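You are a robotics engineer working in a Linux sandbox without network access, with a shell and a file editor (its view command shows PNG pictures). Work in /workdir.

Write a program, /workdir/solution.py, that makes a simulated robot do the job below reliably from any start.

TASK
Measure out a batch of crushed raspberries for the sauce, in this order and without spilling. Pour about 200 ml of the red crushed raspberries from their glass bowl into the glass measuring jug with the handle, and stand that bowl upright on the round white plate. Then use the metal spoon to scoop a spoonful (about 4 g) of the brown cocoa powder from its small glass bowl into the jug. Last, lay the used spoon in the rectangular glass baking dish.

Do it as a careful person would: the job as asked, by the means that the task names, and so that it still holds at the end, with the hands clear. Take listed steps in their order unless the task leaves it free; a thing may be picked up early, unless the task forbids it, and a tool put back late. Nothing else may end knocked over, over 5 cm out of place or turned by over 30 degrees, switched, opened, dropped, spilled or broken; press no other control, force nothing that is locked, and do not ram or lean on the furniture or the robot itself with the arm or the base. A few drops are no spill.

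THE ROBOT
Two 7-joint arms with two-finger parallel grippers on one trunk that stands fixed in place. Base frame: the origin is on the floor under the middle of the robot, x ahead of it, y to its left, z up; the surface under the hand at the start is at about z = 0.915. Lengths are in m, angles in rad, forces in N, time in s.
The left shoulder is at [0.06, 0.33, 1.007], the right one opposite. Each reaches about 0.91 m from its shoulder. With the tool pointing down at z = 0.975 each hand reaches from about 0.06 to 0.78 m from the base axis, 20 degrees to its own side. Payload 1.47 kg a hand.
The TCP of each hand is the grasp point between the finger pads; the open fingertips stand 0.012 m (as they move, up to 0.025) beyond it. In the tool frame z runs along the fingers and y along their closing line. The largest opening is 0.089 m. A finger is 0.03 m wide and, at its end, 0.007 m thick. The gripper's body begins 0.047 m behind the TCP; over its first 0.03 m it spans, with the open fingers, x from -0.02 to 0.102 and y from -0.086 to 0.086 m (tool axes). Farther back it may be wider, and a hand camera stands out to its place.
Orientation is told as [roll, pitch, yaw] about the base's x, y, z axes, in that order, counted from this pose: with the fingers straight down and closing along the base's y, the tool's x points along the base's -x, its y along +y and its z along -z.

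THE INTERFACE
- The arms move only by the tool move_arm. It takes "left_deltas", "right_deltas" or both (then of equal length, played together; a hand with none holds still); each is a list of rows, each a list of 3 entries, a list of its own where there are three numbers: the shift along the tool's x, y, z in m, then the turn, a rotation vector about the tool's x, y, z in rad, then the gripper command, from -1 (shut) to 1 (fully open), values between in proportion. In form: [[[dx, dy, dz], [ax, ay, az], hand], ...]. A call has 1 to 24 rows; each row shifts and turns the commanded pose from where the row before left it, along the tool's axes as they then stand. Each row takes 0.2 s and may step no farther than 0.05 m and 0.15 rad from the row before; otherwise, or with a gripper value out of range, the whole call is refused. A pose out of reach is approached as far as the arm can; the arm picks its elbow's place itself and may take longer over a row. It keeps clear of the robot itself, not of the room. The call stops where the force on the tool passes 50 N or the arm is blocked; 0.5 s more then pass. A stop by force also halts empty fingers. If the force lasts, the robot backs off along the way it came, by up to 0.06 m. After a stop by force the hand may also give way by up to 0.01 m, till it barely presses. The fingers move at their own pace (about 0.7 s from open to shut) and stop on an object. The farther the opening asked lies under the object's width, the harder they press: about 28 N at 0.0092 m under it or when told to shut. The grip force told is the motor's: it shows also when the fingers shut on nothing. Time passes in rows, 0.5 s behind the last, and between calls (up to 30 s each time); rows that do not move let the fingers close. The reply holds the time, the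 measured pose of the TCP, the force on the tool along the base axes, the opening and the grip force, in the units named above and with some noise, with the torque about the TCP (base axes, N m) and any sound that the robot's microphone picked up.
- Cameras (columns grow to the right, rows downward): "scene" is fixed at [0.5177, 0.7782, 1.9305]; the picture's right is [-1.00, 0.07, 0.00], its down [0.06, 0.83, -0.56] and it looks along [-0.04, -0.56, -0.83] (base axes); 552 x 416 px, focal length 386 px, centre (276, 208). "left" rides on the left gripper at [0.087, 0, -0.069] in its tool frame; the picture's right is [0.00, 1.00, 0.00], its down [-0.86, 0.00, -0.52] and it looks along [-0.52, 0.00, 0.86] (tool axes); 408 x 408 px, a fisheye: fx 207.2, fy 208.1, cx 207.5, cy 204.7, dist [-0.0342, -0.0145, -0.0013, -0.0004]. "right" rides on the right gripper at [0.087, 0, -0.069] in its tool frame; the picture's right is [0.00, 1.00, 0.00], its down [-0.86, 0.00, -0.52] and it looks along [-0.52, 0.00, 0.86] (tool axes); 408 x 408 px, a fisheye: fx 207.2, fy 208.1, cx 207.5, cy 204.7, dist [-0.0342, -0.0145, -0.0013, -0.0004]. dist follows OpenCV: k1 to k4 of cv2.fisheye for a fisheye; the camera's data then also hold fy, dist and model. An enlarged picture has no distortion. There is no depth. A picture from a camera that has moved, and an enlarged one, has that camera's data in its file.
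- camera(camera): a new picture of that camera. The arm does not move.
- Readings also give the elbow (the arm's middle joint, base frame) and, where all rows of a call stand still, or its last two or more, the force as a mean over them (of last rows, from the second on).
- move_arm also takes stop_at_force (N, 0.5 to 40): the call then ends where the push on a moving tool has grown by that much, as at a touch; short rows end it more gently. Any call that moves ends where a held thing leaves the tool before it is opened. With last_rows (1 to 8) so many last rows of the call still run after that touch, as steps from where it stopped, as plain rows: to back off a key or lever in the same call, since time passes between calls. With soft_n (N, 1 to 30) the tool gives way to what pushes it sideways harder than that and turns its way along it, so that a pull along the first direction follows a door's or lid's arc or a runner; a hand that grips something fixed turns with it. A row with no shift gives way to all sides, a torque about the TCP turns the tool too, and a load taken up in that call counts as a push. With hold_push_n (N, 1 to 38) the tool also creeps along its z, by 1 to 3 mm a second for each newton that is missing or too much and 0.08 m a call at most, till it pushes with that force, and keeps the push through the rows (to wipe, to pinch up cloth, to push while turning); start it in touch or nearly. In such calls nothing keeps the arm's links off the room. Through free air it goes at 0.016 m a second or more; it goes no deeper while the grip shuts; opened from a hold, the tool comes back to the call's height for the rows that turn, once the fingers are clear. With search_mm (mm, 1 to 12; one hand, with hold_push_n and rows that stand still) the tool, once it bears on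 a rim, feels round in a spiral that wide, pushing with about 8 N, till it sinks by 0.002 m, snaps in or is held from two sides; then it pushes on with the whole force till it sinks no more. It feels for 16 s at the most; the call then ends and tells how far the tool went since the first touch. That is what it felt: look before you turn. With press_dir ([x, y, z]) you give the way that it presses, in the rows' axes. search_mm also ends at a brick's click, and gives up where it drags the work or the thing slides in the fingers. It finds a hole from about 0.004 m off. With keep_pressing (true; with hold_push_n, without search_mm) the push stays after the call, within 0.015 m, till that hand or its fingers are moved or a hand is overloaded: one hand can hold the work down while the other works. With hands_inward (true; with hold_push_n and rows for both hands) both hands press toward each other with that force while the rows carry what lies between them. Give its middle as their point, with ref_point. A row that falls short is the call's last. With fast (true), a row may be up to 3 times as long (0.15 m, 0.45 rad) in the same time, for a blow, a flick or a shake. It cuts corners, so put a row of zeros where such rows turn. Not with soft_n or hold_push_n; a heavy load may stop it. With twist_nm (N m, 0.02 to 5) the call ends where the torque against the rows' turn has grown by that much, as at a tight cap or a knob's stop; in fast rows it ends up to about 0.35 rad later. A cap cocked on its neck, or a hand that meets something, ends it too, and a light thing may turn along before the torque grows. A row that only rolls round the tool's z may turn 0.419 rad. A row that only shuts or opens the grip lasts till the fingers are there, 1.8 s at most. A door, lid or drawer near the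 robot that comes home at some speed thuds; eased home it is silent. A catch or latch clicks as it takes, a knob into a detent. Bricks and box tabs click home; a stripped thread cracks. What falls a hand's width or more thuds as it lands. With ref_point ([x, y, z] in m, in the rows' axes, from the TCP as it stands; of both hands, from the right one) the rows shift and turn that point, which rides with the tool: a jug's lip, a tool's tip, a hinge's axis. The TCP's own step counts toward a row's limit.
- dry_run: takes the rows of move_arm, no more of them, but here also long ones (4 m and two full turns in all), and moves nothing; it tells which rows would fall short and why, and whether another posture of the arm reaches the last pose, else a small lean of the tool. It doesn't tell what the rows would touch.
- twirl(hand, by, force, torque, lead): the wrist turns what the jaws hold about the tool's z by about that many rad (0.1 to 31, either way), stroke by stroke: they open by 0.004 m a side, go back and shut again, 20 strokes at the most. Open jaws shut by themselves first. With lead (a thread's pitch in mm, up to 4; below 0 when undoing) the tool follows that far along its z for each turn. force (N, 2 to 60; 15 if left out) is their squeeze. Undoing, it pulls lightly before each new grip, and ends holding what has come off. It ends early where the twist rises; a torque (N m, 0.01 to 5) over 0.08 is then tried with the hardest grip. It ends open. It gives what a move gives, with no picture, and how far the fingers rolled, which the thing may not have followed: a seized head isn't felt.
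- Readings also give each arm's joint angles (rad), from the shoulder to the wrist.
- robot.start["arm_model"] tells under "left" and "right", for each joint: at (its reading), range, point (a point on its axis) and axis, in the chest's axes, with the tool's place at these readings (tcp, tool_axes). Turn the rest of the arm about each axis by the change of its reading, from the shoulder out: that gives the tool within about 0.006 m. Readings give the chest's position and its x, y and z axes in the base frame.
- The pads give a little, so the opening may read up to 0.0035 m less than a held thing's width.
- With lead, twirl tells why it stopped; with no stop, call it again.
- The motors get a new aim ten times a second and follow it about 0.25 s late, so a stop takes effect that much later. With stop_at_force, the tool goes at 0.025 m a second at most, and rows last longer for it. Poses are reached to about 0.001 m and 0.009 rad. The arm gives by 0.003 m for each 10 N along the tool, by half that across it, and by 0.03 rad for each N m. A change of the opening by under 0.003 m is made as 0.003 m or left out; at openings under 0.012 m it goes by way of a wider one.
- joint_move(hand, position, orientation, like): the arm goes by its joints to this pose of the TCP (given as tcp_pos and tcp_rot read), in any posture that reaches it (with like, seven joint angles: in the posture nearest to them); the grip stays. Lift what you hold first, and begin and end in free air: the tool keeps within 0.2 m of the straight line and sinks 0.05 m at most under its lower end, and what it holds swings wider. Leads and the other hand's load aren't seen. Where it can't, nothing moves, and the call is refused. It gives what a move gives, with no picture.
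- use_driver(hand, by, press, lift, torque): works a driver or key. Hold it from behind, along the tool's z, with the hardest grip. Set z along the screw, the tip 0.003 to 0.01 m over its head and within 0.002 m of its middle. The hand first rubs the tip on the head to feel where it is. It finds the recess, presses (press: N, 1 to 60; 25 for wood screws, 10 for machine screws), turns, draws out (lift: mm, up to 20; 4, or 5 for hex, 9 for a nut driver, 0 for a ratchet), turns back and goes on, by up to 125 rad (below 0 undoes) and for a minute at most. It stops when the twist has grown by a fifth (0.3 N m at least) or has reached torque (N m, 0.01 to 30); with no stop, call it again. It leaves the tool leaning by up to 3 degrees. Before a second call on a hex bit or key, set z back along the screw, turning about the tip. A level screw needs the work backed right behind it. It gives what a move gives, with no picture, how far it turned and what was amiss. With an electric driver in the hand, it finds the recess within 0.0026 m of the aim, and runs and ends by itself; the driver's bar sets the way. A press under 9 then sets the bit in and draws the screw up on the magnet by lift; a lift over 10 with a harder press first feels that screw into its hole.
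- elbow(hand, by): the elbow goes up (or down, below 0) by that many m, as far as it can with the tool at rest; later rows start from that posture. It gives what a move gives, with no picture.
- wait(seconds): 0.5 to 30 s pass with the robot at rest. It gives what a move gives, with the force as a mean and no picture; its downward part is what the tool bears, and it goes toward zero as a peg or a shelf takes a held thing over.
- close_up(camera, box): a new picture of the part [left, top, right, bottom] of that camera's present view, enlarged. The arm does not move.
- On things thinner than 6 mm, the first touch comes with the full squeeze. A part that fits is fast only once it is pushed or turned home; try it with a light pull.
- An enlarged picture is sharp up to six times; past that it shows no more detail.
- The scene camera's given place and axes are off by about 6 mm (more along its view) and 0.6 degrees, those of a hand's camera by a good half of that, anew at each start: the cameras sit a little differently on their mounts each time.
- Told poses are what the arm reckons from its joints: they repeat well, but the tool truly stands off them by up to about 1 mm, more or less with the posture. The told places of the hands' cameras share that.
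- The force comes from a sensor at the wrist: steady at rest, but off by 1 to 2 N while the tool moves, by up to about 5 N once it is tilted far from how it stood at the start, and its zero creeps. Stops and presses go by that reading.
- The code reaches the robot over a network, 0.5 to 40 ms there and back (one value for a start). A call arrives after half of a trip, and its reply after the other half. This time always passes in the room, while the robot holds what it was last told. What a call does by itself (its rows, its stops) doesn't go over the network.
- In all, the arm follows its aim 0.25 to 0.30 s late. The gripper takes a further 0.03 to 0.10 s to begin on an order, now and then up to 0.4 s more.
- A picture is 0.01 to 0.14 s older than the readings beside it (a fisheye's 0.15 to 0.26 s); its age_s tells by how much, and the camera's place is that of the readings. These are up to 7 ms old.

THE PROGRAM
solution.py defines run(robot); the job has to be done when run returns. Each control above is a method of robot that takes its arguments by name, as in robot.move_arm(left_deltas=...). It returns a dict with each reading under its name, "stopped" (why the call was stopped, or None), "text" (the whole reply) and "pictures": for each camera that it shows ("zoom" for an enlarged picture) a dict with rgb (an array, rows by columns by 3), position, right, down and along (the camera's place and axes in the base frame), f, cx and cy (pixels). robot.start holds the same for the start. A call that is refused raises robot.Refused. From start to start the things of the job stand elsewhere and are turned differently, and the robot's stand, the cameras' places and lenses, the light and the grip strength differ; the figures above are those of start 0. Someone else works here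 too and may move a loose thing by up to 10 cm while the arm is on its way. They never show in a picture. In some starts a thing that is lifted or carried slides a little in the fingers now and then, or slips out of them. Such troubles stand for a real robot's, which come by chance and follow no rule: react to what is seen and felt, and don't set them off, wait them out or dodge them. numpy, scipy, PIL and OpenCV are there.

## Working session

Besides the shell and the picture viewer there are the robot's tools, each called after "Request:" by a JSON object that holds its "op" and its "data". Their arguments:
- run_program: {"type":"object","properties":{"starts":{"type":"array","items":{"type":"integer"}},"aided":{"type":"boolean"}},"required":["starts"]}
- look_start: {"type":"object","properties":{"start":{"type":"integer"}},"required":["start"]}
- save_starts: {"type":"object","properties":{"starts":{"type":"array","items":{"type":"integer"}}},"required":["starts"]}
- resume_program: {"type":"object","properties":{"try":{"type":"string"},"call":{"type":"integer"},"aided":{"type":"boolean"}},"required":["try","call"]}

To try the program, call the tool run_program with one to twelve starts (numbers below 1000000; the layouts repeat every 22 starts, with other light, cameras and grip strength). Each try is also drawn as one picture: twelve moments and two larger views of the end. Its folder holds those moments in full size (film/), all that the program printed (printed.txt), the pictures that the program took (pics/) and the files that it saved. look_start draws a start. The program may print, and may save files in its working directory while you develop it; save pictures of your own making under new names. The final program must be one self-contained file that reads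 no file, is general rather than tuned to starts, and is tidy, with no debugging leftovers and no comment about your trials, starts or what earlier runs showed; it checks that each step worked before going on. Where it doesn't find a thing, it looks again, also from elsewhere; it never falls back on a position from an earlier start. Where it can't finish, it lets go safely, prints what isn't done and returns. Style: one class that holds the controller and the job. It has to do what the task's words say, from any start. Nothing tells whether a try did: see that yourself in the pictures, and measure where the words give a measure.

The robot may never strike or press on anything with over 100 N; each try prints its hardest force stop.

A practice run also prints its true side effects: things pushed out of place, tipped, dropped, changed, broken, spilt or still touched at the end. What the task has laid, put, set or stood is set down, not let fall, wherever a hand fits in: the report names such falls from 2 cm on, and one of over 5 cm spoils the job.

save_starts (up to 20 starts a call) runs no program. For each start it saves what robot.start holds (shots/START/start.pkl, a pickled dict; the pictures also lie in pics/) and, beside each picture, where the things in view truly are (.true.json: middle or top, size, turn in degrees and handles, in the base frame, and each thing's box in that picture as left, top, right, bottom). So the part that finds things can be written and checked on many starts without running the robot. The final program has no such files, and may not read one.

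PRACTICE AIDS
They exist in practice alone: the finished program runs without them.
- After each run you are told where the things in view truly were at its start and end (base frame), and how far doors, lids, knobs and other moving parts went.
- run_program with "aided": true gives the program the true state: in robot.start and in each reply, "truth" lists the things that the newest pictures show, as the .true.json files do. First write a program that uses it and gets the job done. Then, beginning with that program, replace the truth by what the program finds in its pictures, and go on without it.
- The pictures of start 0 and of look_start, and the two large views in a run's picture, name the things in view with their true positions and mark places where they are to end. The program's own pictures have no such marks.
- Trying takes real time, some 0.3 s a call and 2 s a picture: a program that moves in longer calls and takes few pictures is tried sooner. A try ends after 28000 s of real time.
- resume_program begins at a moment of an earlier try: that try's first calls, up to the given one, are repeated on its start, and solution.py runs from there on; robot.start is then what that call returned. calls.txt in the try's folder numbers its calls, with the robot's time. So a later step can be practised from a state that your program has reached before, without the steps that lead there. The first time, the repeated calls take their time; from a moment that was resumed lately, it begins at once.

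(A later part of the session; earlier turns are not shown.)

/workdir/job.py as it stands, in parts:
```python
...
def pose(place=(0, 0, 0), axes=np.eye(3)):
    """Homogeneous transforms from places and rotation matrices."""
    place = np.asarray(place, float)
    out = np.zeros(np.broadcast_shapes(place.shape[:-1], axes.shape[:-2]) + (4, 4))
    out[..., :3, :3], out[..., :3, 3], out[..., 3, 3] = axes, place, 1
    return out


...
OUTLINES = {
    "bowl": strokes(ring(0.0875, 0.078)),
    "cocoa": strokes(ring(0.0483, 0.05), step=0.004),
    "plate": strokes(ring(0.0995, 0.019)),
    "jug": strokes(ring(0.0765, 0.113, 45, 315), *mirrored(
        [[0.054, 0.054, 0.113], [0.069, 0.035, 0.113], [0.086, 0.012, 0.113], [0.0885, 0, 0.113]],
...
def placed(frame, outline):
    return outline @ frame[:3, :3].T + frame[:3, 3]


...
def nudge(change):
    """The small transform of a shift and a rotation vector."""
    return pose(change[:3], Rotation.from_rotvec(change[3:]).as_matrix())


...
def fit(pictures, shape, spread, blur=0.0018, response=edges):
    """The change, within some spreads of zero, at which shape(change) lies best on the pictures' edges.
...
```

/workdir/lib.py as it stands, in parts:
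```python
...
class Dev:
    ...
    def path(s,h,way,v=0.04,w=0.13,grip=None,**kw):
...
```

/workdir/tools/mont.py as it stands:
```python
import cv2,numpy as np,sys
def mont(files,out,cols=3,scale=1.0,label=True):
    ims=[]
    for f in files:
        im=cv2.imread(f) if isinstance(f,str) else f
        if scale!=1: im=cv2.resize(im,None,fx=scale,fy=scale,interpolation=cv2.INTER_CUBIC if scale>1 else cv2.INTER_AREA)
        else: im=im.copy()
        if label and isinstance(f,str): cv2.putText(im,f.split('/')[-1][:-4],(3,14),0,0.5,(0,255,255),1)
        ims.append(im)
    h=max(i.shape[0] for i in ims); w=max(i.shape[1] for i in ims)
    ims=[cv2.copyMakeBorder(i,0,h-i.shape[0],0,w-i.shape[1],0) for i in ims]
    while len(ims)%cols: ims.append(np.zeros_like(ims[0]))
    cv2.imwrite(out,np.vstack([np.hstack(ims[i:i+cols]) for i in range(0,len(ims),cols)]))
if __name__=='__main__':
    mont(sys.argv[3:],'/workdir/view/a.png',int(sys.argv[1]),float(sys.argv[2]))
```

```bash
cd /workdir && sed -n 1000,1568p solution.py
```

```text
        if heap.any():
            heap = patch(brown & (np.abs(paleness / np.median(paleness[heap]) - 1.05) < 0.27), on_head)
        return HEAP_WEIGHT * (1e4 * step ** 2 * heap.sum()) ** 2

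    def on_plate(self):
        return "bowl" in self.things and length((self.things["bowl"] - self.things["plate"])[:2, 3]) < 0.045

    def in_dish(self):
        if "spoon" not in self.things:
            return False
        ends = moved(np.linalg.inv(self.things["dish"]) @ self.things["spoon"], BALLS["spoon"][:, :3])
        return (np.abs(ends[:, :2]) < DISH_FLOOR + 0.015).all()

    def free_spots(self, radius):
        """Places between the things where the counter shows bare for that far round, each with its room to spare."""
        centre, count = np.mean([self.things[name][:3, 3] for name in ("jug", "cocoa", "plate")], 0), 160
        places = level_grid(centre, count, MAP_STEP, COUNTER)
        among = np.zeros(places.shape[:2], np.uint8)
        feet = np.concatenate([moved(thing, ring(0.045, 0)) for thing in [*self.things.values(), *self.vacated.values()]])
        cv2.fillConvexPoly(among, cv2.convexHull(np.round((feet - centre)[:, :2] / MAP_STEP + count).astype(np.int32)), 1)
        plain = np.max([sample(1 - clutter(view).max(2) - hidden(view).astype(np.float32), project(view, places))
                        for view in self.views], 0)
        for name, thing in self.vacated.items():
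            plain[length(moved(np.linalg.inv(thing), places)[..., :2] / FOOTPRINTS[name]) < 1] = 1
        bare = ndimage.distance_transform_edt((smooth(plain, 1) > 0.5) & (self.room(places + 0.01 * UP) > 0.005)) * MAP_STEP
        spare = np.minimum(bare - radius, ndimage.distance_transform_edt(among) * MAP_STEP - 0.02)
        spots = []
        while spare.max() > 0 and len(spots) < 40:
            at = np.unravel_index(spare.argmax(), spare.shape)
            spots.append([*places[at], spare[at]])
            spare[length(places - places[at]) < 0.035] = 0
        return np.reshape(spots, (-1, 4))

    # --------------------------------------------------------------- planning

    @staticmethod
    def transit(a, b):
        """Two legs of poses from a to b that climb early and sink late."""
        way = []
        for share in np.arange(1, 11) / 10:
            goal = between(a, b, share)
            rise = b[..., 2, 3] - a[..., 2, 3]
            goal[..., 2, 3] = a[..., 2, 3] + rise * np.clip(2 * share - (rise < 0), 0, 1)
            way.append(goal)
        return way[:6], way[6:]

    def trial(self, name, hand, grip, stage, alone):
        """For each way of a stage: the first and the last posture, and the least merit on it."""
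        ways = np.swapaxes(stage.ways @ grip, 0, 1)
        begin, miss = self.postures(hand, ways[0])
        end, margin, near = begin.copy(), np.full(len(begin), -1.0), miss < 0.002
        load = NO_BALLS if stage.picks else self.carried(name, grip)
        if near.any():
            end[near], margin[near] = self.rehearse(hand, begin[near], ways[:, near], touching=stage.touching + (name,),
                                                    load=load, opening=0.02, alone=alone)
        return begin, end, margin

    def chain(self, name, hand, grip, stages, held=False):
        """The cheapest way through the first stage from which the arm can run through the others too.

        Gives the cost of all, the index of that way and its first posture, or None.
        """
        around = dict(load=self.carried(name, grip), opening=0.02, alone=not held)
        tools, ends, total, firsts = self.aim[hand][None], self.joints(hand)[None], np.zeros(1), None
        for stage in stages:
            ways, needed = np.swapaxes(stage.ways @ grip, 0, 1), -0.004 if stage.picks else 0.0 if held else 0.005
            begin, q, margin = self.trial(name, hand, grip, stage, not held)
            after = np.flatnonzero(margin > needed)
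            if not len(after):
                return None
            level = stage.level and (held or firsts is not None)
            before, after = (a.ravel() for a in np.meshgrid(np.arange(len(total) if level else 1), after))
            cost = total[before] + stage.cost[after] + (0.3 if level else 0.03) * np.abs(begin[after] - ends[before]).max(1)
            likely = np.argsort(cost - 60 * np.minimum(margin[after], 0.02))[:160]
            before, after, cost = before[likely], after[likely], cost[likely]
            q, margin = q[after], margin[after]
            if level:
                q = ends[before]
                for leg in self.transit(tools[before], ways[0][after]):
                    q, passing = self.rehearse(hand, q, leg, touching=(name,), **around)
                    q, margin = self.raised(hand, q), np.minimum(margin, passing)
                q, passing = self.rehearse(hand, q, ways[:, after], touching=stage.touching + (name,), **around)
                margin = np.minimum(margin, passing)
            total = cost + 60 * (0.02 - np.minimum(margin, 0.02)) + stage.picks * (margin < 0.005) * (80 - 2000 * margin)
            order = np.array([i for i in np.argsort(total) if margin[i] > needed], int)
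            order = order[np.sort(np.unique(after[order], return_index=True)[1])]
            if not len(order):
                return None
            before, after = before[order], after[order]
            firsts = [(i, begin[i]) for i in after] if firsts is None else [firsts[i] for i in before]
            tools, ends, total = ways[-1][after], q[order], total[order]
        return (total[0], *firsts[0])

    @staticmethod
    def bowl_grip(lean, side):
        """A pinch on the wall that leans round the closing line by that many degrees."""
        radius, height = ROUND["bowl"]
        wall, lean = turn(ACROSS, np.radians(17)), np.radians(lean)
        axes = wall @ tool_axes(-UP, side * AHEAD) @ turn(ACROSS, lean)
        inside = max(0.046, 0.041 + 0.01 * lean) - 0.025 * np.cos(lean) - 0.015 * np.sin(lean)
        return pose([radius - 0.001, 0, height] - inside * wall @ UP, axes)

    @staticmethod
    def spoon_grip(along, lean, side):
        """A grip on the handle's edges with a corner of the fingertips on the counter and the camera to that side."""
        axes = turn(UP, np.pi * (side < 0)) @ turn(ACROSS, -np.radians(lean)) @ tool_axes(-UP, -ACROSS)
        return pose([along, 0, -RESTING["spoon"]] - axes @ [-0.015, 0, 0.025], axes)

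    def grips(self, name, working):
        """Grips with their costs: the firm ones for pouring and scooping, or all that serve for carrying."""
        if name == "bowl":
            return [((lean / 15) ** 2, self.bowl_grip(lean, side))
                    for lean in ((0,) if working else (0, 12, 22, 30, 38, 46)) for side in (1, -1)]
        choices = [(0, -0.018, 40, 1), (7, -0.018, 55, 1)] if working else [
            (0, -0.018, 40, 1), (0.2, -0.018, 20, 1), (0.3, -0.018, 40, -1), (0.4, -0.018, 20, -1),
            (3, -0.048, 40, 1), (3, 0.007, 40, -1), (3.5, -0.048, 0, -1), (3.5, 0.007, 0, 1),
            (4, 0.007, 55, -1), (4, 0.02, 40, -1), (5, -0.075, 0, -1)]
        return [(cost, self.spoon_grip(*choice)) for cost, *choice in choices]

    @staticmethod
    def approach(name):
        """From where the fingers come to a thing, in its own frame: along the wall of the bowl, else from above."""
        return turn(ACROSS, np.radians(17 * (name == "bowl"))) @ UP

    def picking(self, name, things):
        """Ways that come to things at these poses, draw them clear of what stands close by and lift them."""
        shifts = np.concatenate([[0 * UP], 0.02 * heading(COMPASS[::2]), 0.04 * heading(COMPASS[::2])])
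        balls = moved(things, BALLS[name][:, :3])[:, None] + shifts[:, None] + 0.015 * UP
        gaps = (self.room(balls, (name, "plate") if name == "bowl" else ()) - BALLS[name][:, 3]).min(2)
        clear = pose(shifts[np.argmax(np.minimum(gaps, 0.01), 1)]) @ things
        steps = [things @ pose(PINCH[name][3] * self.approach(name)), things] + [
            pose(height * UP) @ clear for height in (0.015, 0.07) + (0.14,) * (name == "bowl")]
        touching = ("counter", "plate") if self.on_plate() else ("counter",)
        return Stage(np.stack(steps, 1), np.zeros(len(things)), touching, False, picks=True)

    def lifting(self, name):
        thing = self.things[name]
        return self.picking(name, pose(thing[:3, 3]) @ spun(UP, COMPASS) if name == "bowl" else thing[None])

    def pouring_pose(self, direction, lip, tilt):
        """The bowl tilted by that many degrees with its lip, which lies that far round from the grip, over the jug."""
        radius, height = ROUND["bowl"]
        above = ROUND["jug"][1] + np.interp(tilt, [0, 20, 30, 45, 60], [0.114, 0.09, 0.07, 0.05, 0.038])
        spout = pose(np.multiply.outer(above, UP) + 0.005 * AHEAD) @ spun(ACROSS, np.radians(tilt))
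        return (pose(self.things["jug"][:3, 3]) @ spun(UP, direction) @ spout @ pose([-radius, 0, -height])
                @ spun(UP, -np.asarray(lip)))

    def pouring(self):
        direction, lip = POURS.T
        ways = self.pouring_pose(direction[:, None], lip[:, None], np.array([0, 18, 36, 54, 70, 36, 0]))
        return Stage(ways, 1.2 * (np.pi - np.abs(lip)) ** 2, ("jug",), True)

    def standing(self):
        """Ways that bring the bowl down on the plate, from above or, to reach farther, from the robot's side."""
        place = self.things["plate"][:3, 3] + FLOORS["plate"] * UP
        back = heading(bearing(min(map(self.shoulder, HANDS), key=lambda shoulder: length(shoulder - place)) - place))
        ways, cost = [], []
        for short in (0, 0.008, 0.016, 0.026, 0.036):
            for coming, height in ((0, 0.09), (0.06, 0.09), (0.06, 0.05)):
                steps = place + short * back + [coming * back + height * UP, 0.035 * UP, 0 * UP]
                ways.append(pose(steps) @ spun(UP, COMPASS)[:, None])
                cost.append(np.full(len(COMPASS), 70 * short + 1500 * max(short - 0.016, 0) + coming))
        return Stage(np.concatenate(ways), np.concatenate(cost), ("counter", "plate"), True)

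    @staticmethod
    def spoon_pose(place, direction, point, pitch, roll=0.0):
        """The spoon with a point of it at the place, pitched head down and rolled by that many degrees."""
        axes = turn(UP, direction) @ turn(ACROSS, np.radians(pitch)) @ turn(AHEAD, np.radians(roll))
        return pose(place - axes @ point, axes)

    def scooping(self):
        """Ways that dip the spoon's tip into the cocoa, sweep it to the far wall and lift it out level."""
        ahead, height, pitch, deep = np.array([
            [-0.020, 0.085, 42, 0], [-0.018, 0.040, 45, 0], [-0.004, 0.0155, 45, 1], [0.010, 0.0105, 42, 1],
            [0.023, 0.0125, 35, 1], [0.031, 0.019, 27, 0.7], [0.034, 0.0315, 17, 0.3], [0.034, 0.047, 7, 0],
            [0.034, 0.064, 0, 0], [0.034, 0.145, 0, 0]]).T
        direction = COMPASS[:, None]
        tip = self.things["cocoa"][:3, 3] + ahead[:, None] * heading(direction) + np.outer(height - deep * self.depth, UP)
        return Stage(self.spoon_pose(tip, direction, SPOON_TIP, pitch), np.zeros(len(COMPASS)), ("cocoa", "counter"), False)

    def tipping(self):
        """Ways that turn the spoon over in the mouth of the jug, best of all head down."""
        ways, cost = [], []
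        share = np.array([0, 0.25, 0.5, 0.75, 1, 0.5])
        for pitch, roll, sink, extra in ((95, 0, 0.02, 0), (80, 90, 0.02, 0.1), (80, -90, 0.02, 0.1), (62, 95, 0.015, 0.5),
                                         (62, -95, 0.015, 0.5), (40, 100, 0.01, 1.2), (40, -100, 0.01, 1.2),
                                         (50, 70, 0.015, 2), (50, -70, 0.015, 2)):
            height = ROUND["jug"][1] + 0.03 + np.array([0, 0, -0.5, -1, -1, 0]) * sink + [0, 0, 0, 0, 0, 0.02]
            head = self.things["jug"][:3, 3] + height[:, None] * UP
            ways.append(self.spoon_pose(head, COMPASS[:, None], SPOON_HEAD, share * pitch, share * roll))
            cost.append(np.full(len(COMPASS), extra))
        return Stage(np.concatenate(ways), np.concatenate(cost), ("jug",), True)

    def laying(self):
        """Ways that bring the spoon down flat on the floor of the dish."""
        x, y, yaw = (a.ravel() for a in np.meshgrid(np.arange(-4, 5) * 0.025, np.arange(-3, 4) * 0.02, COMPASS))
        spoon = pose(np.c_[x, y, np.full(len(x), FLOORS["dish"] + RESTING["spoon"])]) @ spun(UP, yaw)
        balls = BALLS["spoon"]
        spare = (DISH_FLOOR - np.abs(moved(spoon, balls[:, :3])[..., :2]) - balls[:, 3:]).min((1, 2))
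        inside = spare > 0.008
        ways = self.things["dish"] @ pose(np.outer([0.065, 0.03, 0], UP)) @ spoon[inside, None]
        return Stage(ways, 40 * np.maximum(0.04 - spare[inside], 0), ("counter",), False)

    def resting(self, takers):
        """Ways that put the held thing down on the counter where one of the takers can pick it up again."""
        name = self.held
        spots = self.free_spots(0.085 if name == "bowl" else 0.06)
        things = (pose(spots[:, :3] + RESTING.get(name, 0) * UP)[:, None] @ spun(UP, COMPASS)).reshape(-1, 4, 4)
        if not len(things):
            raise RuntimeError("there is no room on the counter")
        cost = np.full(len(things), np.inf)
        for extra, hand, grip, _ in takers:
            margin = self.trial(name, hand, grip, self.picking(name, things), True)[2]
            cost = np.minimum(cost, np.where(margin > 0.01, extra + 60 * np.maximum(0.03 - margin, 0), np.inf))
        if name == "bowl":
            carrying = 20 * self.slipping() * length(spots[:, :2] - self.in_hand()[:2, 3])
            cost = np.repeat(np.sort(cost.reshape(len(spots), -1))[:, 1] + carrying, len(COMPASS))
        cost += np.repeat(30 * np.maximum(0.04 - spots[:, 3], 0), len(COMPASS))
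        ways = pose(np.outer([0.14 if name == "bowl" else 0.07, 0.03, 0], UP)) @ things[:, None]
        return Stage(ways[cost < np.inf], cost[cost < np.inf], ("counter",), name == "bowl")

    # --------------------------------------------------------------- handling

    def check_hold(self):
        """Raise if the fingers have lost their load."""
        if self.held and (self.now[self.hand + "_gripper_width"] < 0.0015 or "left the tool" in (self.now.get("stopped") or "")):
            name = self.held
            self.leave(self.in_hand(), COUNTER)
            self.lost.add(name)
            raise RuntimeError(f"the {name} slipped out of the fingers")

    def slipping(self):
        """Whether the held thing has slid so far that it should be set down and taken anew.

        Once the bowl is under way, carrying it back is a greater risk than going on.
        """
        shift, turned = (self.grip - self.first_grip)[:3, 3], turn_vector(self.grip[:3, :3] @ self.first_grip[:3, :3].T)
        if self.held == "bowl":
            under_way = length((self.in_hand() - self.taken_from)[:2, 3]) > 0.07
            return self.regrips < 3 and not under_way and (shift[2] > 0.01 or length(turned) > 0.125 or self.pried() > 0.005)
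< truncated lines 241-260 >
...lf, thing, floor):
        """Note that the held thing now rests below this pose."""
        place = [*thing[:2, 3], floor + RESTING.get(self.held, 0)]
        self.things[self.held], self.held, self.load = pose(place, turn(UP, bearing(thing[:3, 0]))), None, 0.0

    def pick_up(self, name, hand, grip, thing, posture):
        """Take a thing that stands at this pose, unless it turns out to have been moved."""
        opening, least, most, hover, near = PINCH[name]
        self.park(HANDS[hand == "left"])
        self.things[name], self.opening[hand] = thing, opening
        self.go(hand, posture)

        def over(height):
            return self.things[name] @ pose(height * self.approach(name)) @ grip

        for height in (hover, near):
            self.move(hand, [over(height)], speed=0.08)
            if not self.look(name):
                return self.move(hand, [self.shifted(hand, (hover - height) * UP)])
            if name == "bowl" and not self.fills:
                self.fills = [(volume, 6) for volume in self.contents(name, [hand])]
        if name == "bowl" and not self.fills:
            self.fills = [(volume, 1) for volume in self.contents(name, CAMERAS)]
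            if not self.fills:
                raise RuntimeError("the level in the bowl does not show")
        self.move(hand, [over(near)], speed=0.08)
        if name == "bowl":
            self.move(hand, [over(0)], speed=0.025, stop_at_force=6)
        else:
            self.move(hand, [over(0.006)], speed=0.025, stop_at_force=4)
            self.follow(hand, [over(-0.008)], speed=0.01, stop_at_force=3)
        self.first_width = self.set_fingers(hand, 0.0)
        if not least < self.first_width < most:
            self.set_fingers(hand, opening)
            raise RuntimeError(f"no sound grip on the {name}")
        lift = self.picking(name, self.things[name][None]).ways[0]
        thing = self.taken_from = self.things.pop(name)
        self.vacated.setdefault(name, thing)
        self.held, self.hand = name, hand
        self.grip = self.first_grip = np.linalg.inv(thing) @ self.tool(hand)
        self.carry([pose(0.006 * UP) @ thing, *lift[2:]], speed=0.035)

    def put_down(self, way):
        """Lower the held thing along the way till it touches, let go and draw back."""
        name, hand, place = self.held, self.hand, way[-1]
        self.carry([*way[:-1], pose(0.012 * UP) @ place], speed=0.06, spin=0.3)
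        touched = self.follow(hand, [pose(-0.02 * UP) @ place @ self.grip], speed=0.01, stop_at_force=3)
        self.check_hold()
        if not touched:
            self.carry([way[-2]], speed=0.06)
            raise RuntimeError(f"the {name} met no support")
        self.leave(self.in_hand(), place[2, 3] - RESTING.get(name, 0))
        self.set_fingers(hand, PINCH[name][0])
        self.withdraw(hand, self.things[name][:3, :3] @ self.approach(name))
        self.look(name)
        self.park(hand)

    def withdraw(self, hand, direction):
        """Draw the empty fingers away in about this direction, as far as the arm's reach allows."""
        self.follow(hand, [self.shifted(hand, 0.05 * direction)], speed=0.06)
        self.follow(hand, [self.shifted(hand, 0.03 * (UP + self.inward(hand)))], speed=0.12)

    def bring(self, target, stage, later=()):
        """Carry the held thing to the start of a stage at the target; gives the index of the way to take."""
        for _ in range(5):
            self.look_in_hand()
            if target and self.slipping():
                raise RuntimeError(f"the {self.held} has slid in the fingers")
            first = stage()
            plan = (self.chain(self.held, self.hand, self.grip, [first, *(step() for step in later)], True)
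                    or self.chain(self.held, self.hand, self.grip, [first], True))
            if plan is None:
                self.move(self.hand, [self.shifted(self.hand, 0.012 * (UP + self.inward(self.hand)))], speed=0.06)
                self.raise_elbow(self.hand)
                continue
            _, index, posture = plan
            if first.level:
                for leg in self.transit(self.aim[self.hand], first.ways[index, 0] @ self.grip):
                    self.move(self.hand, leg, speed=0.1, spin=0.4)
                    self.raise_elbow(self.hand)
            else:
                self.go(self.hand, posture)
            if target is None or self.look(target):
                self.look_in_hand()
                if not (target and self.slipping()):
                    return index
        raise RuntimeError(f"the {self.held} could not be brought to the {target or 'counter'}")

    def set_aside(self, takers):
        resting = self.resting(takers)
        self.put_down(resting.ways[self.bring(None, lambda: resting)])

    def takers(self, name, stages, later):
        """The best grips of each hand for the stages, each with its cost and the stages that it can run through."""
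        takers = []
        for hand in HANDS:
            own = []
            for extra, grip in self.grips(name, bool(later)):
                for steps, more in [(stages + later, 0)] + [(stages, 6)] * bool(later):
                    wanted = not own or extra + more < own[0][0] + (7 if later else 1.5)
                    plan = wanted and self.chain(name, hand, grip, steps)
                    if plan:
                        own = sorted(own + [(plan[0] + extra + more, hand, grip, steps)], key=lambda taker: taker[0])
                        break
            takers += own[:3]
        if not takers:
            raise RuntimeError(f"the place for the {name} is out of reach")
        return sorted(takers, key=lambda taker: taker[0])

    def hold_for(self, name, stages, later=()):
        """Get a thing into a hand that can run through the stages, and if possible through the later ones too.

        Where that hand cannot take it as it lies, or the wrong hand holds it, it is set down in between.
        """
        ready = (self.held and not self.slipping()
                 and self.chain(name, self.hand, self.grip, [stage() for stage in stages], True))
        detour = 3 if name == "spoon" else 20
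        for _ in range(7):
            if self.held and ready:
                return
            if not self.held:
                self.look_round()
            takers = self.takers(name, [stage() for stage in stages], [stage() for stage in later])
            if self.held:
                self.regrips, detour = self.regrips + self.slipping(), 20
                self.set_aside(takers)
                continue
            movers = [(takers[0][0] + detour + extra, hand, grip, [])
                      for extra, grip in self.grips(name, name == "bowl") for hand in HANDS]
            lifting, best = self.lifting(name), (np.inf,)
            for cost, hand, grip, steps in takers + movers:
                plan = cost < best[0] and self.chain(name, hand, grip, [lifting] + steps)
                if plan and cost + 0.5 * plan[0] < best[0]:
                    best = cost + 0.5 * plan[0], bool(steps), hand, grip, lifting.ways[plan[1], 1], plan[2]
            if len(best) == 1:
                raise RuntimeError(f"the {name} is out of reach")
            ready = best[1]
            self.pick_up(name, *best[2:])
        raise RuntimeError(f"the {name} could not be taken")

    # ---------------------------------------------------------------- the job

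    def fill(self):
        """The ml that the bowl held at first: the weighted mean of those estimates that agree."""
        volumes, weights = np.transpose(self.fills)
        middle = volumes[np.argmin(np.abs(volumes - volumes[:, None]) @ weights)]
        return np.average(volumes, weights=weights * (np.abs(volumes - middle) < 30))

    def poured(self):
        return self.fill() - self.kept if self.fills else 0.0

    def pour(self):
        """Tilt the bowl as far as its fill calls for, read the level in the jug, and tilt on for the rest."""
        if self.poured() > BATCH - 10:
            return
        self.hold_for("bowl", [self.pouring], [self.standing])
        direction, lip = POURS[self.bring("jug", self.pouring, [self.standing])]

        def tilt():
            return np.degrees(np.arccos(min(self.in_hand()[2, 2], 1)))

        def tilt_to(goal, spin):
            tilts = np.linspace(tilt(), goal, 2 + int(abs(goal - tilt()) / 6))[1:]
            for part in np.array_split(tilts, 1 + int(np.radians(abs(goal - tilt())) / spin / 2.5)):
                self.carry(self.pouring_pose(direction, lip, part), speed=0.08, spin=spin)

        try:
            tilt_to(np.interp(self.fill() + 120, KEPT[::-1], TILTS[::-1]), 0.3)
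            if not self.look("jug"):
                raise RuntimeError("the jug has been moved")
            for _ in range(5):
                wanted = BATCH if self.poured() > 0.5 * BATCH else 0.78 * BATCH
                tilt_to(np.interp(self.fill() - wanted, KEPT[::-1], TILTS[::-1]), 0.1)
                for _ in range(3):
                    self.act("wait", seconds=1.5)
                    self.check_hold()
                self.look_in_hand()
                self.kept = min(self.kept, np.interp(tilt(), TILTS, KEPT))
                self.fills += [(volume + self.kept, 1) for volume in self.contents("jug", set(CAMERAS) - {self.hand})]
                if self.poured() > BATCH - 10:
                    return
        finally:
            if self.held:
                tilt_to(0, 0.4)
        raise RuntimeError("the jug holds too little")

    def stand_bowl(self):
        if self.held or not self.on_plate():
            self.hold_for("bowl", [self.standing])
            index = self.bring("plate", self.standing)
            self.put_down(self.standing().ways[index])
        if not self.on_plate():
            raise RuntimeError("the bowl is not on the middle of the plate")

    def scoop(self):
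        """Dip the spoon; if it comes up with too much or too little, lay that back and dip less deep or deeper."""
        self.hold_for("spoon", [self.scooping, self.tipping], [self.laying])
        index = self.bring("cocoa", self.scooping, [self.tipping, self.laying])
        for attempt in range(5):
            if attempt:
                self.carry(self.scooping().ways[index, -2:0:-1], speed=0.04, spin=0.4)
            self.carry(self.scooping().ways[index, 1:], speed=0.03, spin=0.35)
            self.load = SPOONFUL
            self.look_in_hand()
            self.load = self.spoonful()
            if self.slipping():
                raise RuntimeError("the spoon has slid in the fingers")
            lacking = SPOONFUL - self.cocoa - self.load
            if abs(lacking) < 0.75 + 0.15 * attempt:
                return
            self.depth = np.clip(self.depth + 0.0016 * lacking, -0.011, 0.005)

    def tip(self):
        """Turn the spoon over in the jug; shake it there if some cocoa stays on."""
        index = self.bring("jug", self.tipping, [self.laying])
        self.load = self.spoonful()
        for shake in (0.0, 0.015, 0.025, 0.035):
            way = self.tipping().ways[index]
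            self.carry(way[:-1], speed=0.05, spin=0.5)
            self.carry([pose(shake * UP) @ way[-2], way[-2]] * 4, speed=0.2)
            self.carry([way[-1], way[0]], speed=0.05, spin=0.6)
            self.look_in_hand()
            left = min(self.spoonful(), self.load)
            self.cocoa, self.load = self.cocoa + self.load - left, left
            if left < 0.1:
                break
        self.load = 0.0

    def add_cocoa(self):
        for _ in range(3):
            if not self.load or self.slipping():
                self.scoop()
            if self.load:
                self.tip()
            if self.cocoa > 0.65 * SPOONFUL:
                return
        raise RuntimeError("the spoon brings up too little cocoa")

    def lay_spoon(self):
        if self.held or not self.in_dish():
            self.hold_for("spoon", [self.laying])
            index = self.bring("dish", self.laying)
            self.put_down(self.laying().ways[index])
        if not self.in_dish():
            raise RuntimeError("the spoon does not lie in the dish")

    def step_back(self):
        """Lift the held thing and draw it toward the shoulder, so that it hides nothing."""
        thing = self.in_hand()
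        places = [*thing[:2, 3], COUNTER + 0.24] + 0.2 * heading(COMPASS)
        ways = pose(places, turn(UP, bearing(thing[:3, 0])))[:, None]
        stage = Stage(ways, 10 * length(places - self.shoulder(self.hand)), (), True)
        if self.chain(self.held, self.hand, self.grip, [stage], True):
            self.bring(None, lambda: stage)

    def recover(self):
        """After a mishap: free the empty hands and find what has gone out of sight."""
        self.act("wait", seconds=0.5)
        for hand in HANDS:
            self.aim[hand] = self.tool(hand)
            if not (self.held and hand == self.hand):
                if self.aim[hand][2, 3] < COUNTER + 0.13:
                    self.set_fingers(hand, 0.03)
                    self.withdraw(hand, UP)
                self.park(hand)
        if self.lost:
            if self.held:
                self.step_back()
            self.seek([name for name in SEARCH if name in self.lost])

    def persist(self, step):
        """Try a step till it has worked; gives the last trouble if it never does."""
        trouble = None
        for _ in range(6):
            try:
                if trouble:
                    self.recover()
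                return step()
            except (RuntimeError, ValueError, self.robot.Refused) as error:
                trouble = str(error)
        return trouble

    def let_go(self):
        """Set down whatever is still held, and draw the hands back."""
        if self.held:
            self.set_aside([(0, self.hand, self.grip, [])])
        for hand in HANDS:
            self.park(hand)

    def work(self):
        steps = {"finding the things": self.survey, "pouring the raspberries": self.pour,
                 "standing the bowl on the plate": self.stand_bowl, "adding the cocoa": self.add_cocoa,
                 "laying the spoon in the dish": self.lay_spoon}
        for hand in HANDS:
            if self.now[hand + "_force"][2] < -5:
                print(f"Stopped: something hangs on the {hand} hand and could fall. Not done: {', '.join(steps)}.")
                return
        for number, step in enumerate(steps.values()):
            trouble = self.persist(step)
            if trouble:
                print(f"Stopped: {trouble}. Not done: {', '.join(list(steps)[number:])}.")
                break
        else:
            print(f"Done: the jug holds about {self.poured():.0f} ml of raspberries and {self.cocoa:.1f} g of cocoa.")
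        if self.persist(self.let_go) and self.held:
            print(f"The {self.held} could not be set down and is still held.")


def run(robot):
    Cook(robot).work()
```

```bash
cd /workdir && P=runs/061_start1127/pics && python - <<'E'
import sys; sys.path.insert(0,'tools')
from mont import mont
P='runs/061_start1127/pics/'
mont([P+f for f in ['123_right.png','129_right.png','131_right.png','133_right.png','136_right.png','140_right.png','141_right.png','148_right.png','153_left.png','154_right.png','155_scene.png']]+['runs/061_start1127/film/11_250s.png'],'view/a.png',4,0.9)
P='runs/061_start1128/pics/'
mont([P+f for f in ['106_right.png','110_right.png','117_right.png','122_scene.png','172_zoom.png','184_scene.png','192_right.png','236_scene.png','251_right.png','293_scene.png','310_right.png','317_zoom.png']],'view/b.png',4,0.9)
E
```

```text
(no output)
```

View /workdir/view/a.png

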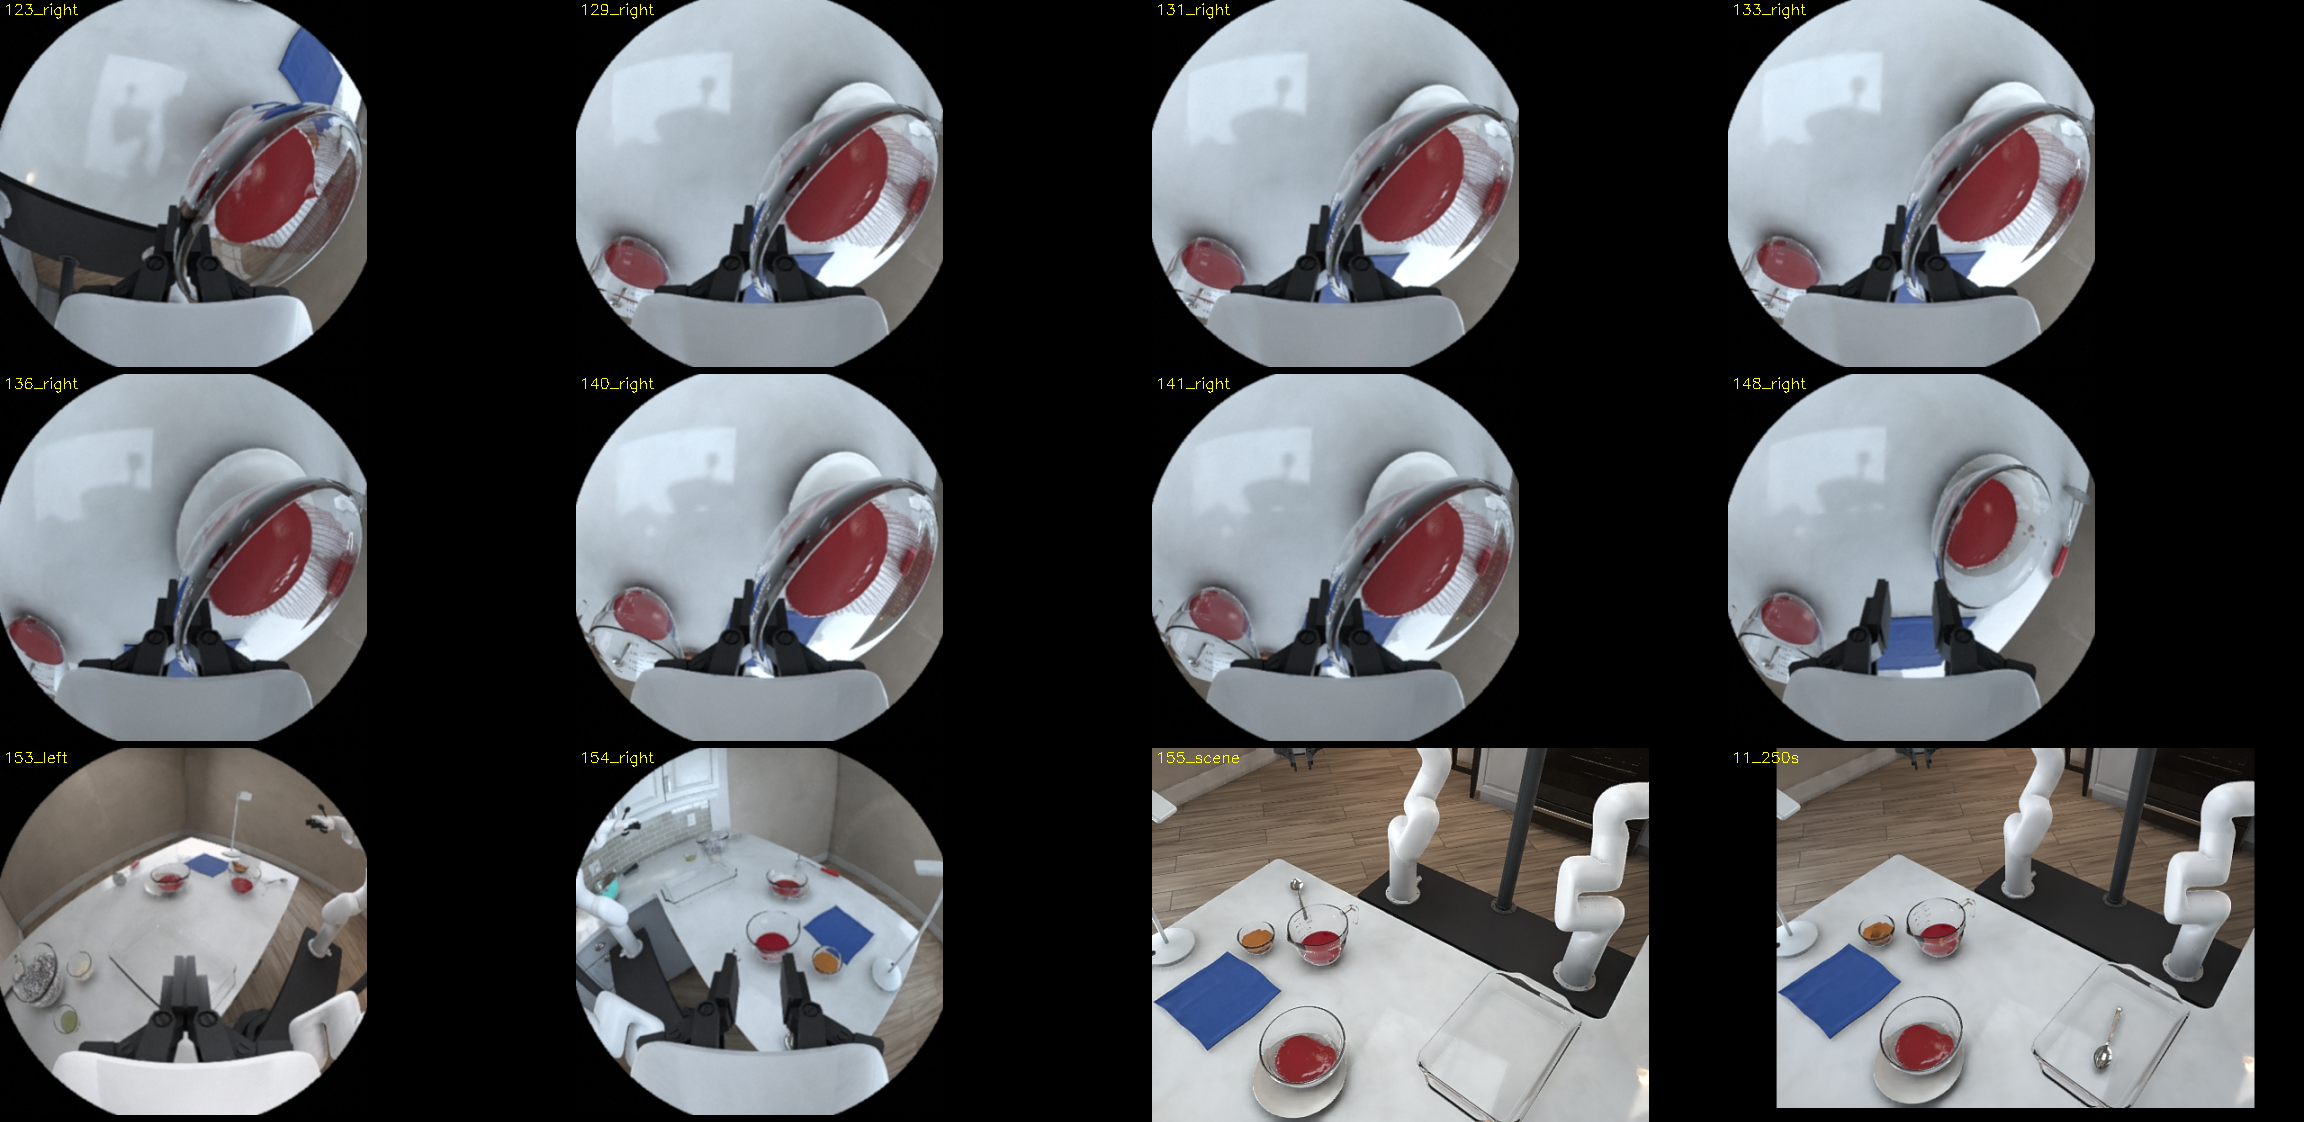

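View /workdir/view/b.png

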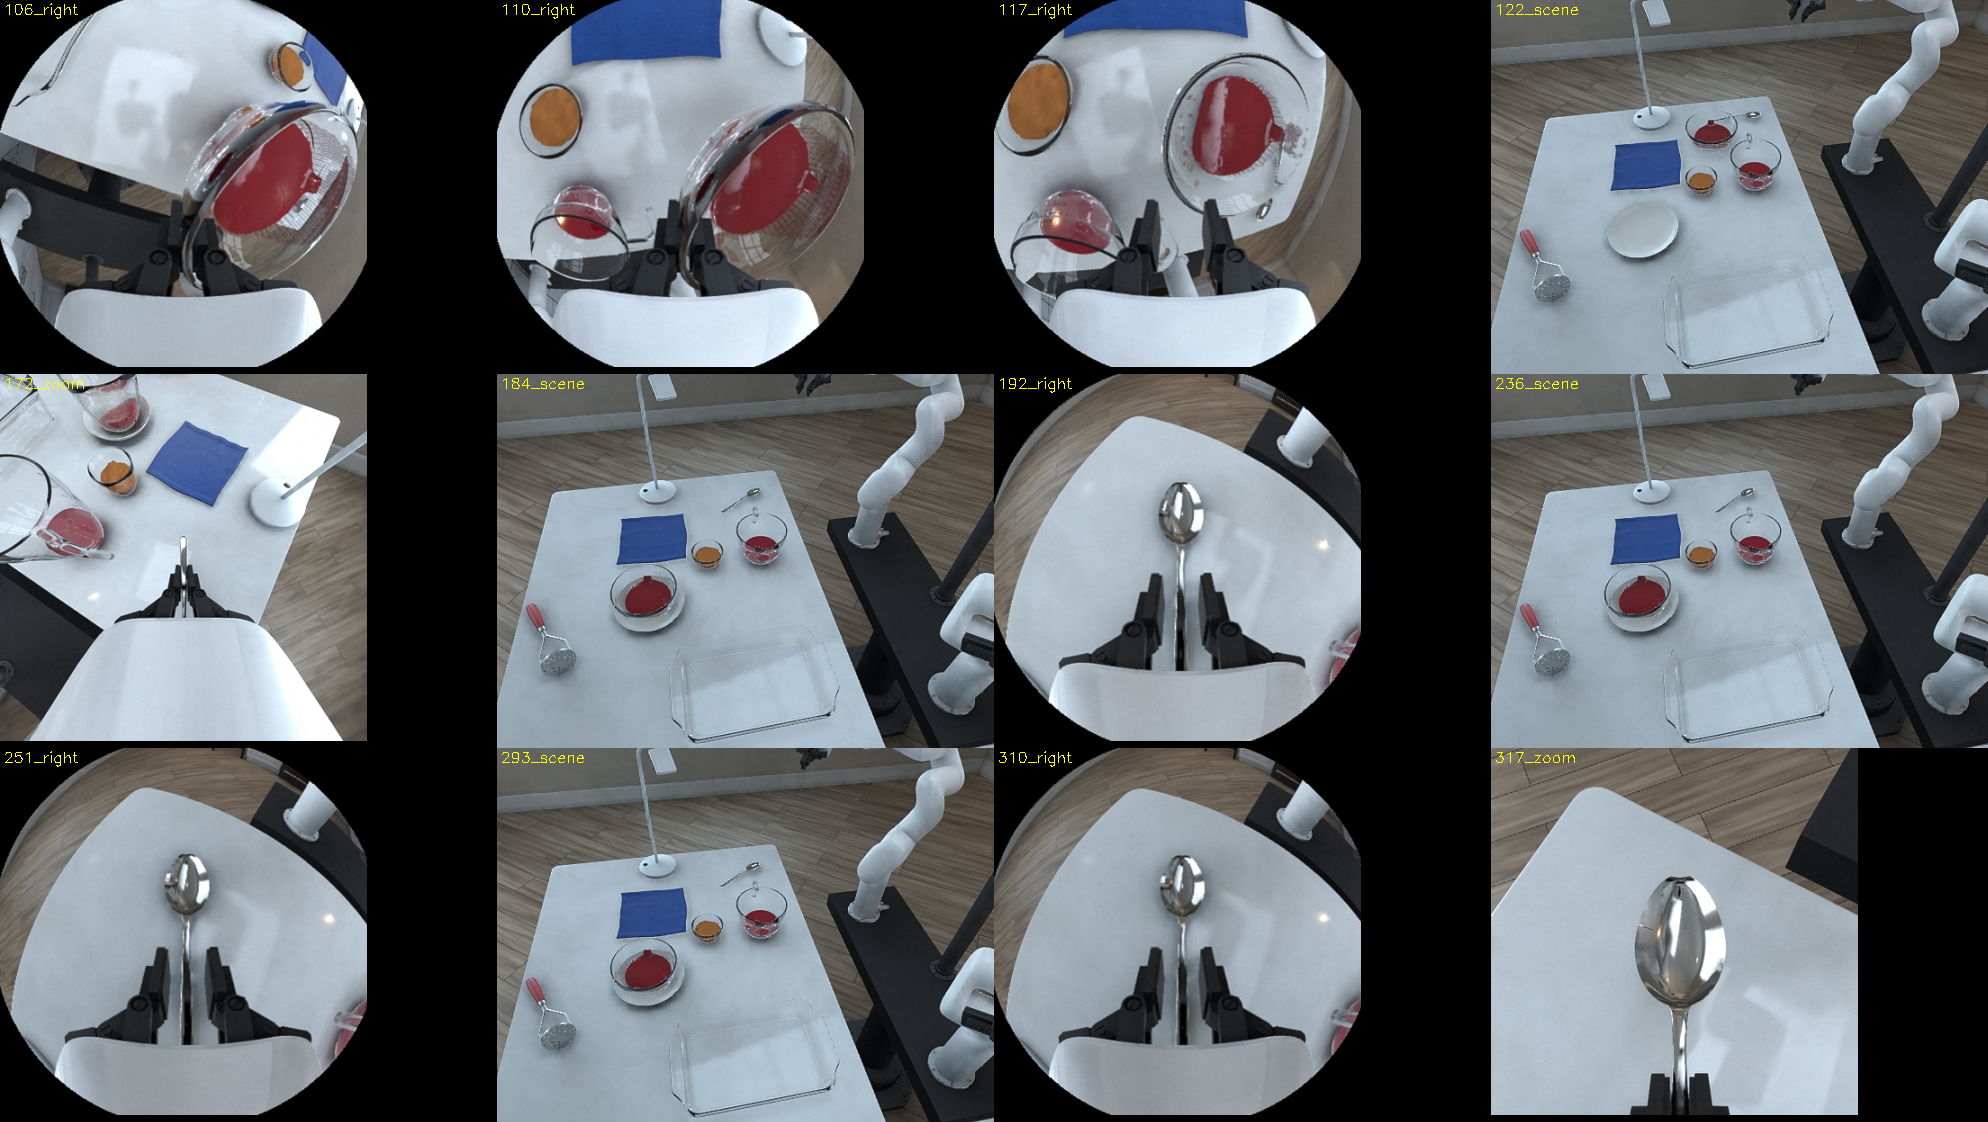

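```bash
cd /workdir && sed -n 1240,1258p solution.py; python - <<'E'
import sys, json, cv2, numpy as np
sys.path.insert(0,'tools'); sys.path.insert(0,'.')
import job as J
from mont import mont
def load(p):
    d=json.load(open(p+'.json'))
    d={k:(np.array(v) if isinstance(v,list) else v) for k,v in d.items()}
    d['rgb']=cv2.imread(p+'.png')[...,::-1].copy()
    return d
for run,names,at in (('061_start1127',['148_right','153_left','154_right','155_scene'],[0.822,-0.030,0.924]),
                     ('061_start1128',['151_right','156_left','157_right','158_scene'],[0.888,-0.003,0.921])):
    pics=[load(f'runs/{run}/pics/'+n) for n in names]
    try:
        def shape(c):
            return J.placed(J.pose(np.array(at)+[0,0,0.078])@J.nudge([*c[:5],0])@J.pose([0,0,-0.078]),J.OUTLINES['bowl'])
        c,s=J.fit(pics,shape,[0.01,0.01,0.005,0.1,0.1])
        print(run,np.round(c,4),'tilt deg',np.degrees(np.hypot(c[3],c[4])).round(1),np.round(s,2))
    except Exception as e:
        print(run,'err',repr(e),list(pics[0]))
P='runs/061_start1130/pics/'
Q='runs/061_start1125/pics/'
import glob
q=sorted(glob.glob(Q+'*.png'))
print([f.split('/')[-1] for f in q if 60<int(f.split('/')[-1][:3])<85 or 155<int(f.split('/')[-1][:3])<215])
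mont([P+f for f in ['139_scene.png','146_right.png','192_scene.png','208_right.png','214_zoom.png','252_scene.png']],'view/a.png',3,1.0)
E
```

```text
        askew, on_its_side = abs(shift[0]) > 0.02 or length(turned * [0.75, 1, 1]) > 0.3, self.pried() < -0.004
        return self.regrips < 8 and (on_its_side or askew and not self.load)

    def move(self, hand, way, **options):
        stopped = self.follow(hand, way, **options)
        self.check_hold()
        if stopped:
            raise RuntimeError(stopped)

    def go(self, hand, posture):
        arrived = self.travel(hand, posture)
        self.check_hold()
        if not arrived:
            raise RuntimeError(f"the {hand} arm found no free way")

    def carry(self, way, **options):
        """Lead the held thing through the poses."""
        self.move(self.hand, np.asarray(way) @ self.grip, **options)

061_start1127 [ 0.0011  0.0011 -0.0011 -0.056   0.0451] tilt deg 4.1 [0.79 0.7  0.52 1.15]
061_start1128 [-0.0007  0.0087  0.0006 -0.0417 -0.0262] tilt deg 2.8 [0.62 0.56 0.53 0.98]
['062_left.png', '069_left.png', '071_left.png', '075_left.png', '082_left.png', '161_zoom.png', '164_zoom.png', '171_right.png', '174_left.png', '175_right.png', '176_scene.png', '179_right.png', '181_right.png', '200_left.png', '207_right.png']
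```

View /workdir/view/a.png

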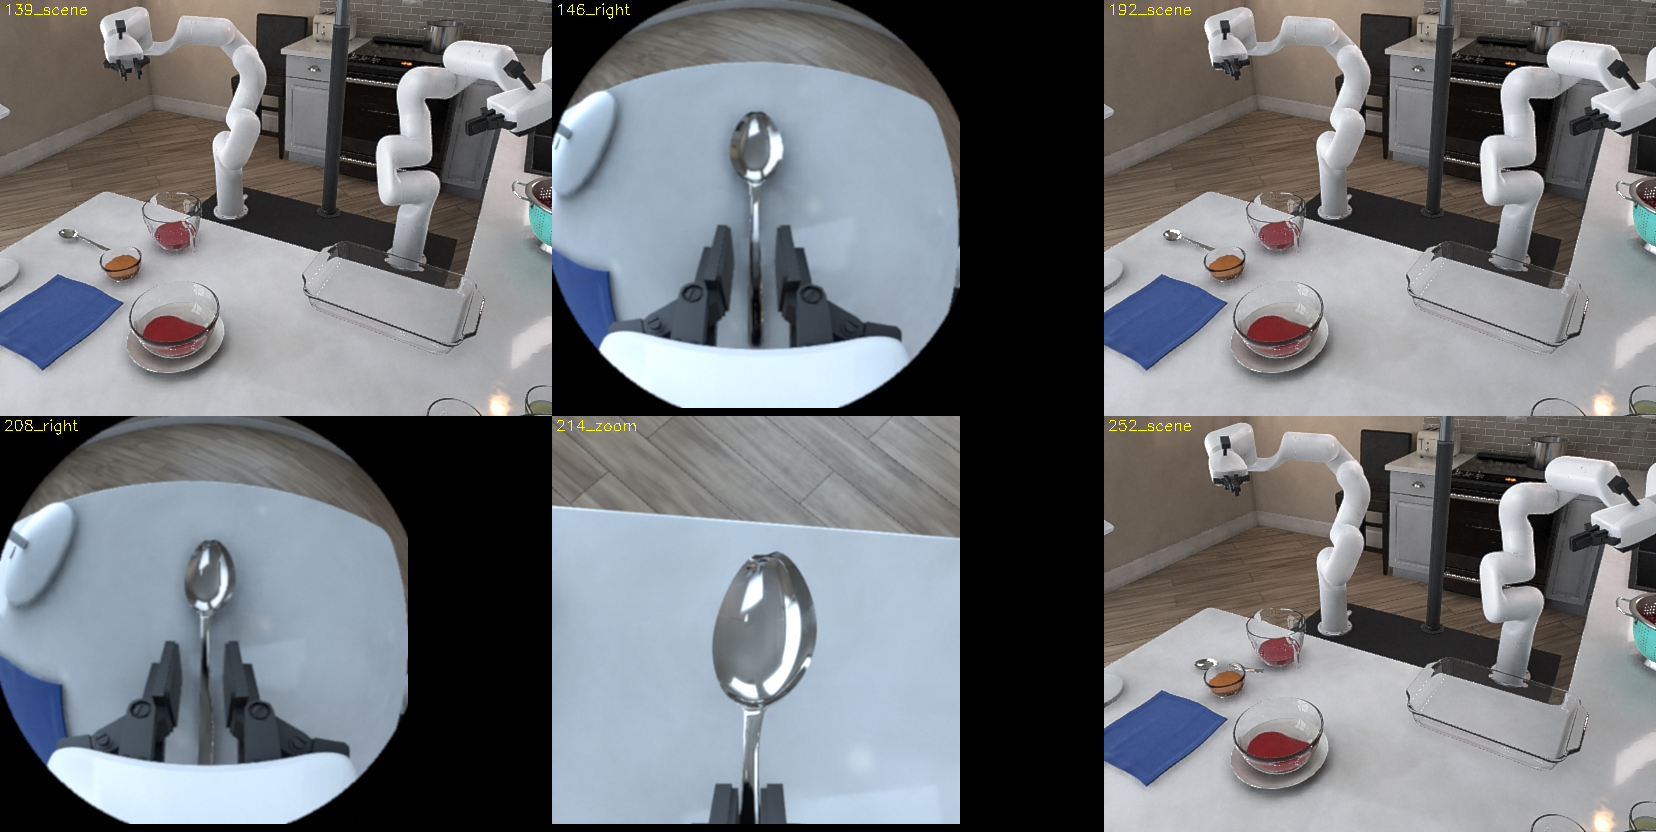

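```bash
cd /workdir && python - <<'E'
import sys,glob
sys.path.insert(0,'tools')
from mont import mont
Q='runs/061_start1125/pics/'
q=sorted(glob.glob(Q+'*.png'))
late=[f for f in q if 207<int(f.split('/')[-1][:3])<225 and 'scene' in f][:1]
R=sorted(glob.glob('runs/061_start1132/pics/*.png'))
r=[f for f in R if 160<int(f.split('/')[-1][:3])<200 and 'left' not in f]
print([f.split('/')[-1] for f in r])
mont([Q+f for f in ['062_left.png','069_left.png','075_left.png','176_scene.png','181_right.png']]+late+r[:6],'view/a.png',4,0.85)
E
cmp solution.py old/solution_061.py && cmp solution.py runs/061_start1133/solution.py && echo "solution.py is the tried version"; grep -nE "open\(|truth|pickle|np\.load|imread|imwrite" solution.py
```

```text
['161_scene.png', '164_right.png', '166_right.png', '176_right.png', '177_scene.png', '180_right.png', '182_right.png', '189_zoom.png', '191_zoom.png', '198_right.png']
solution.py is the tried version
```

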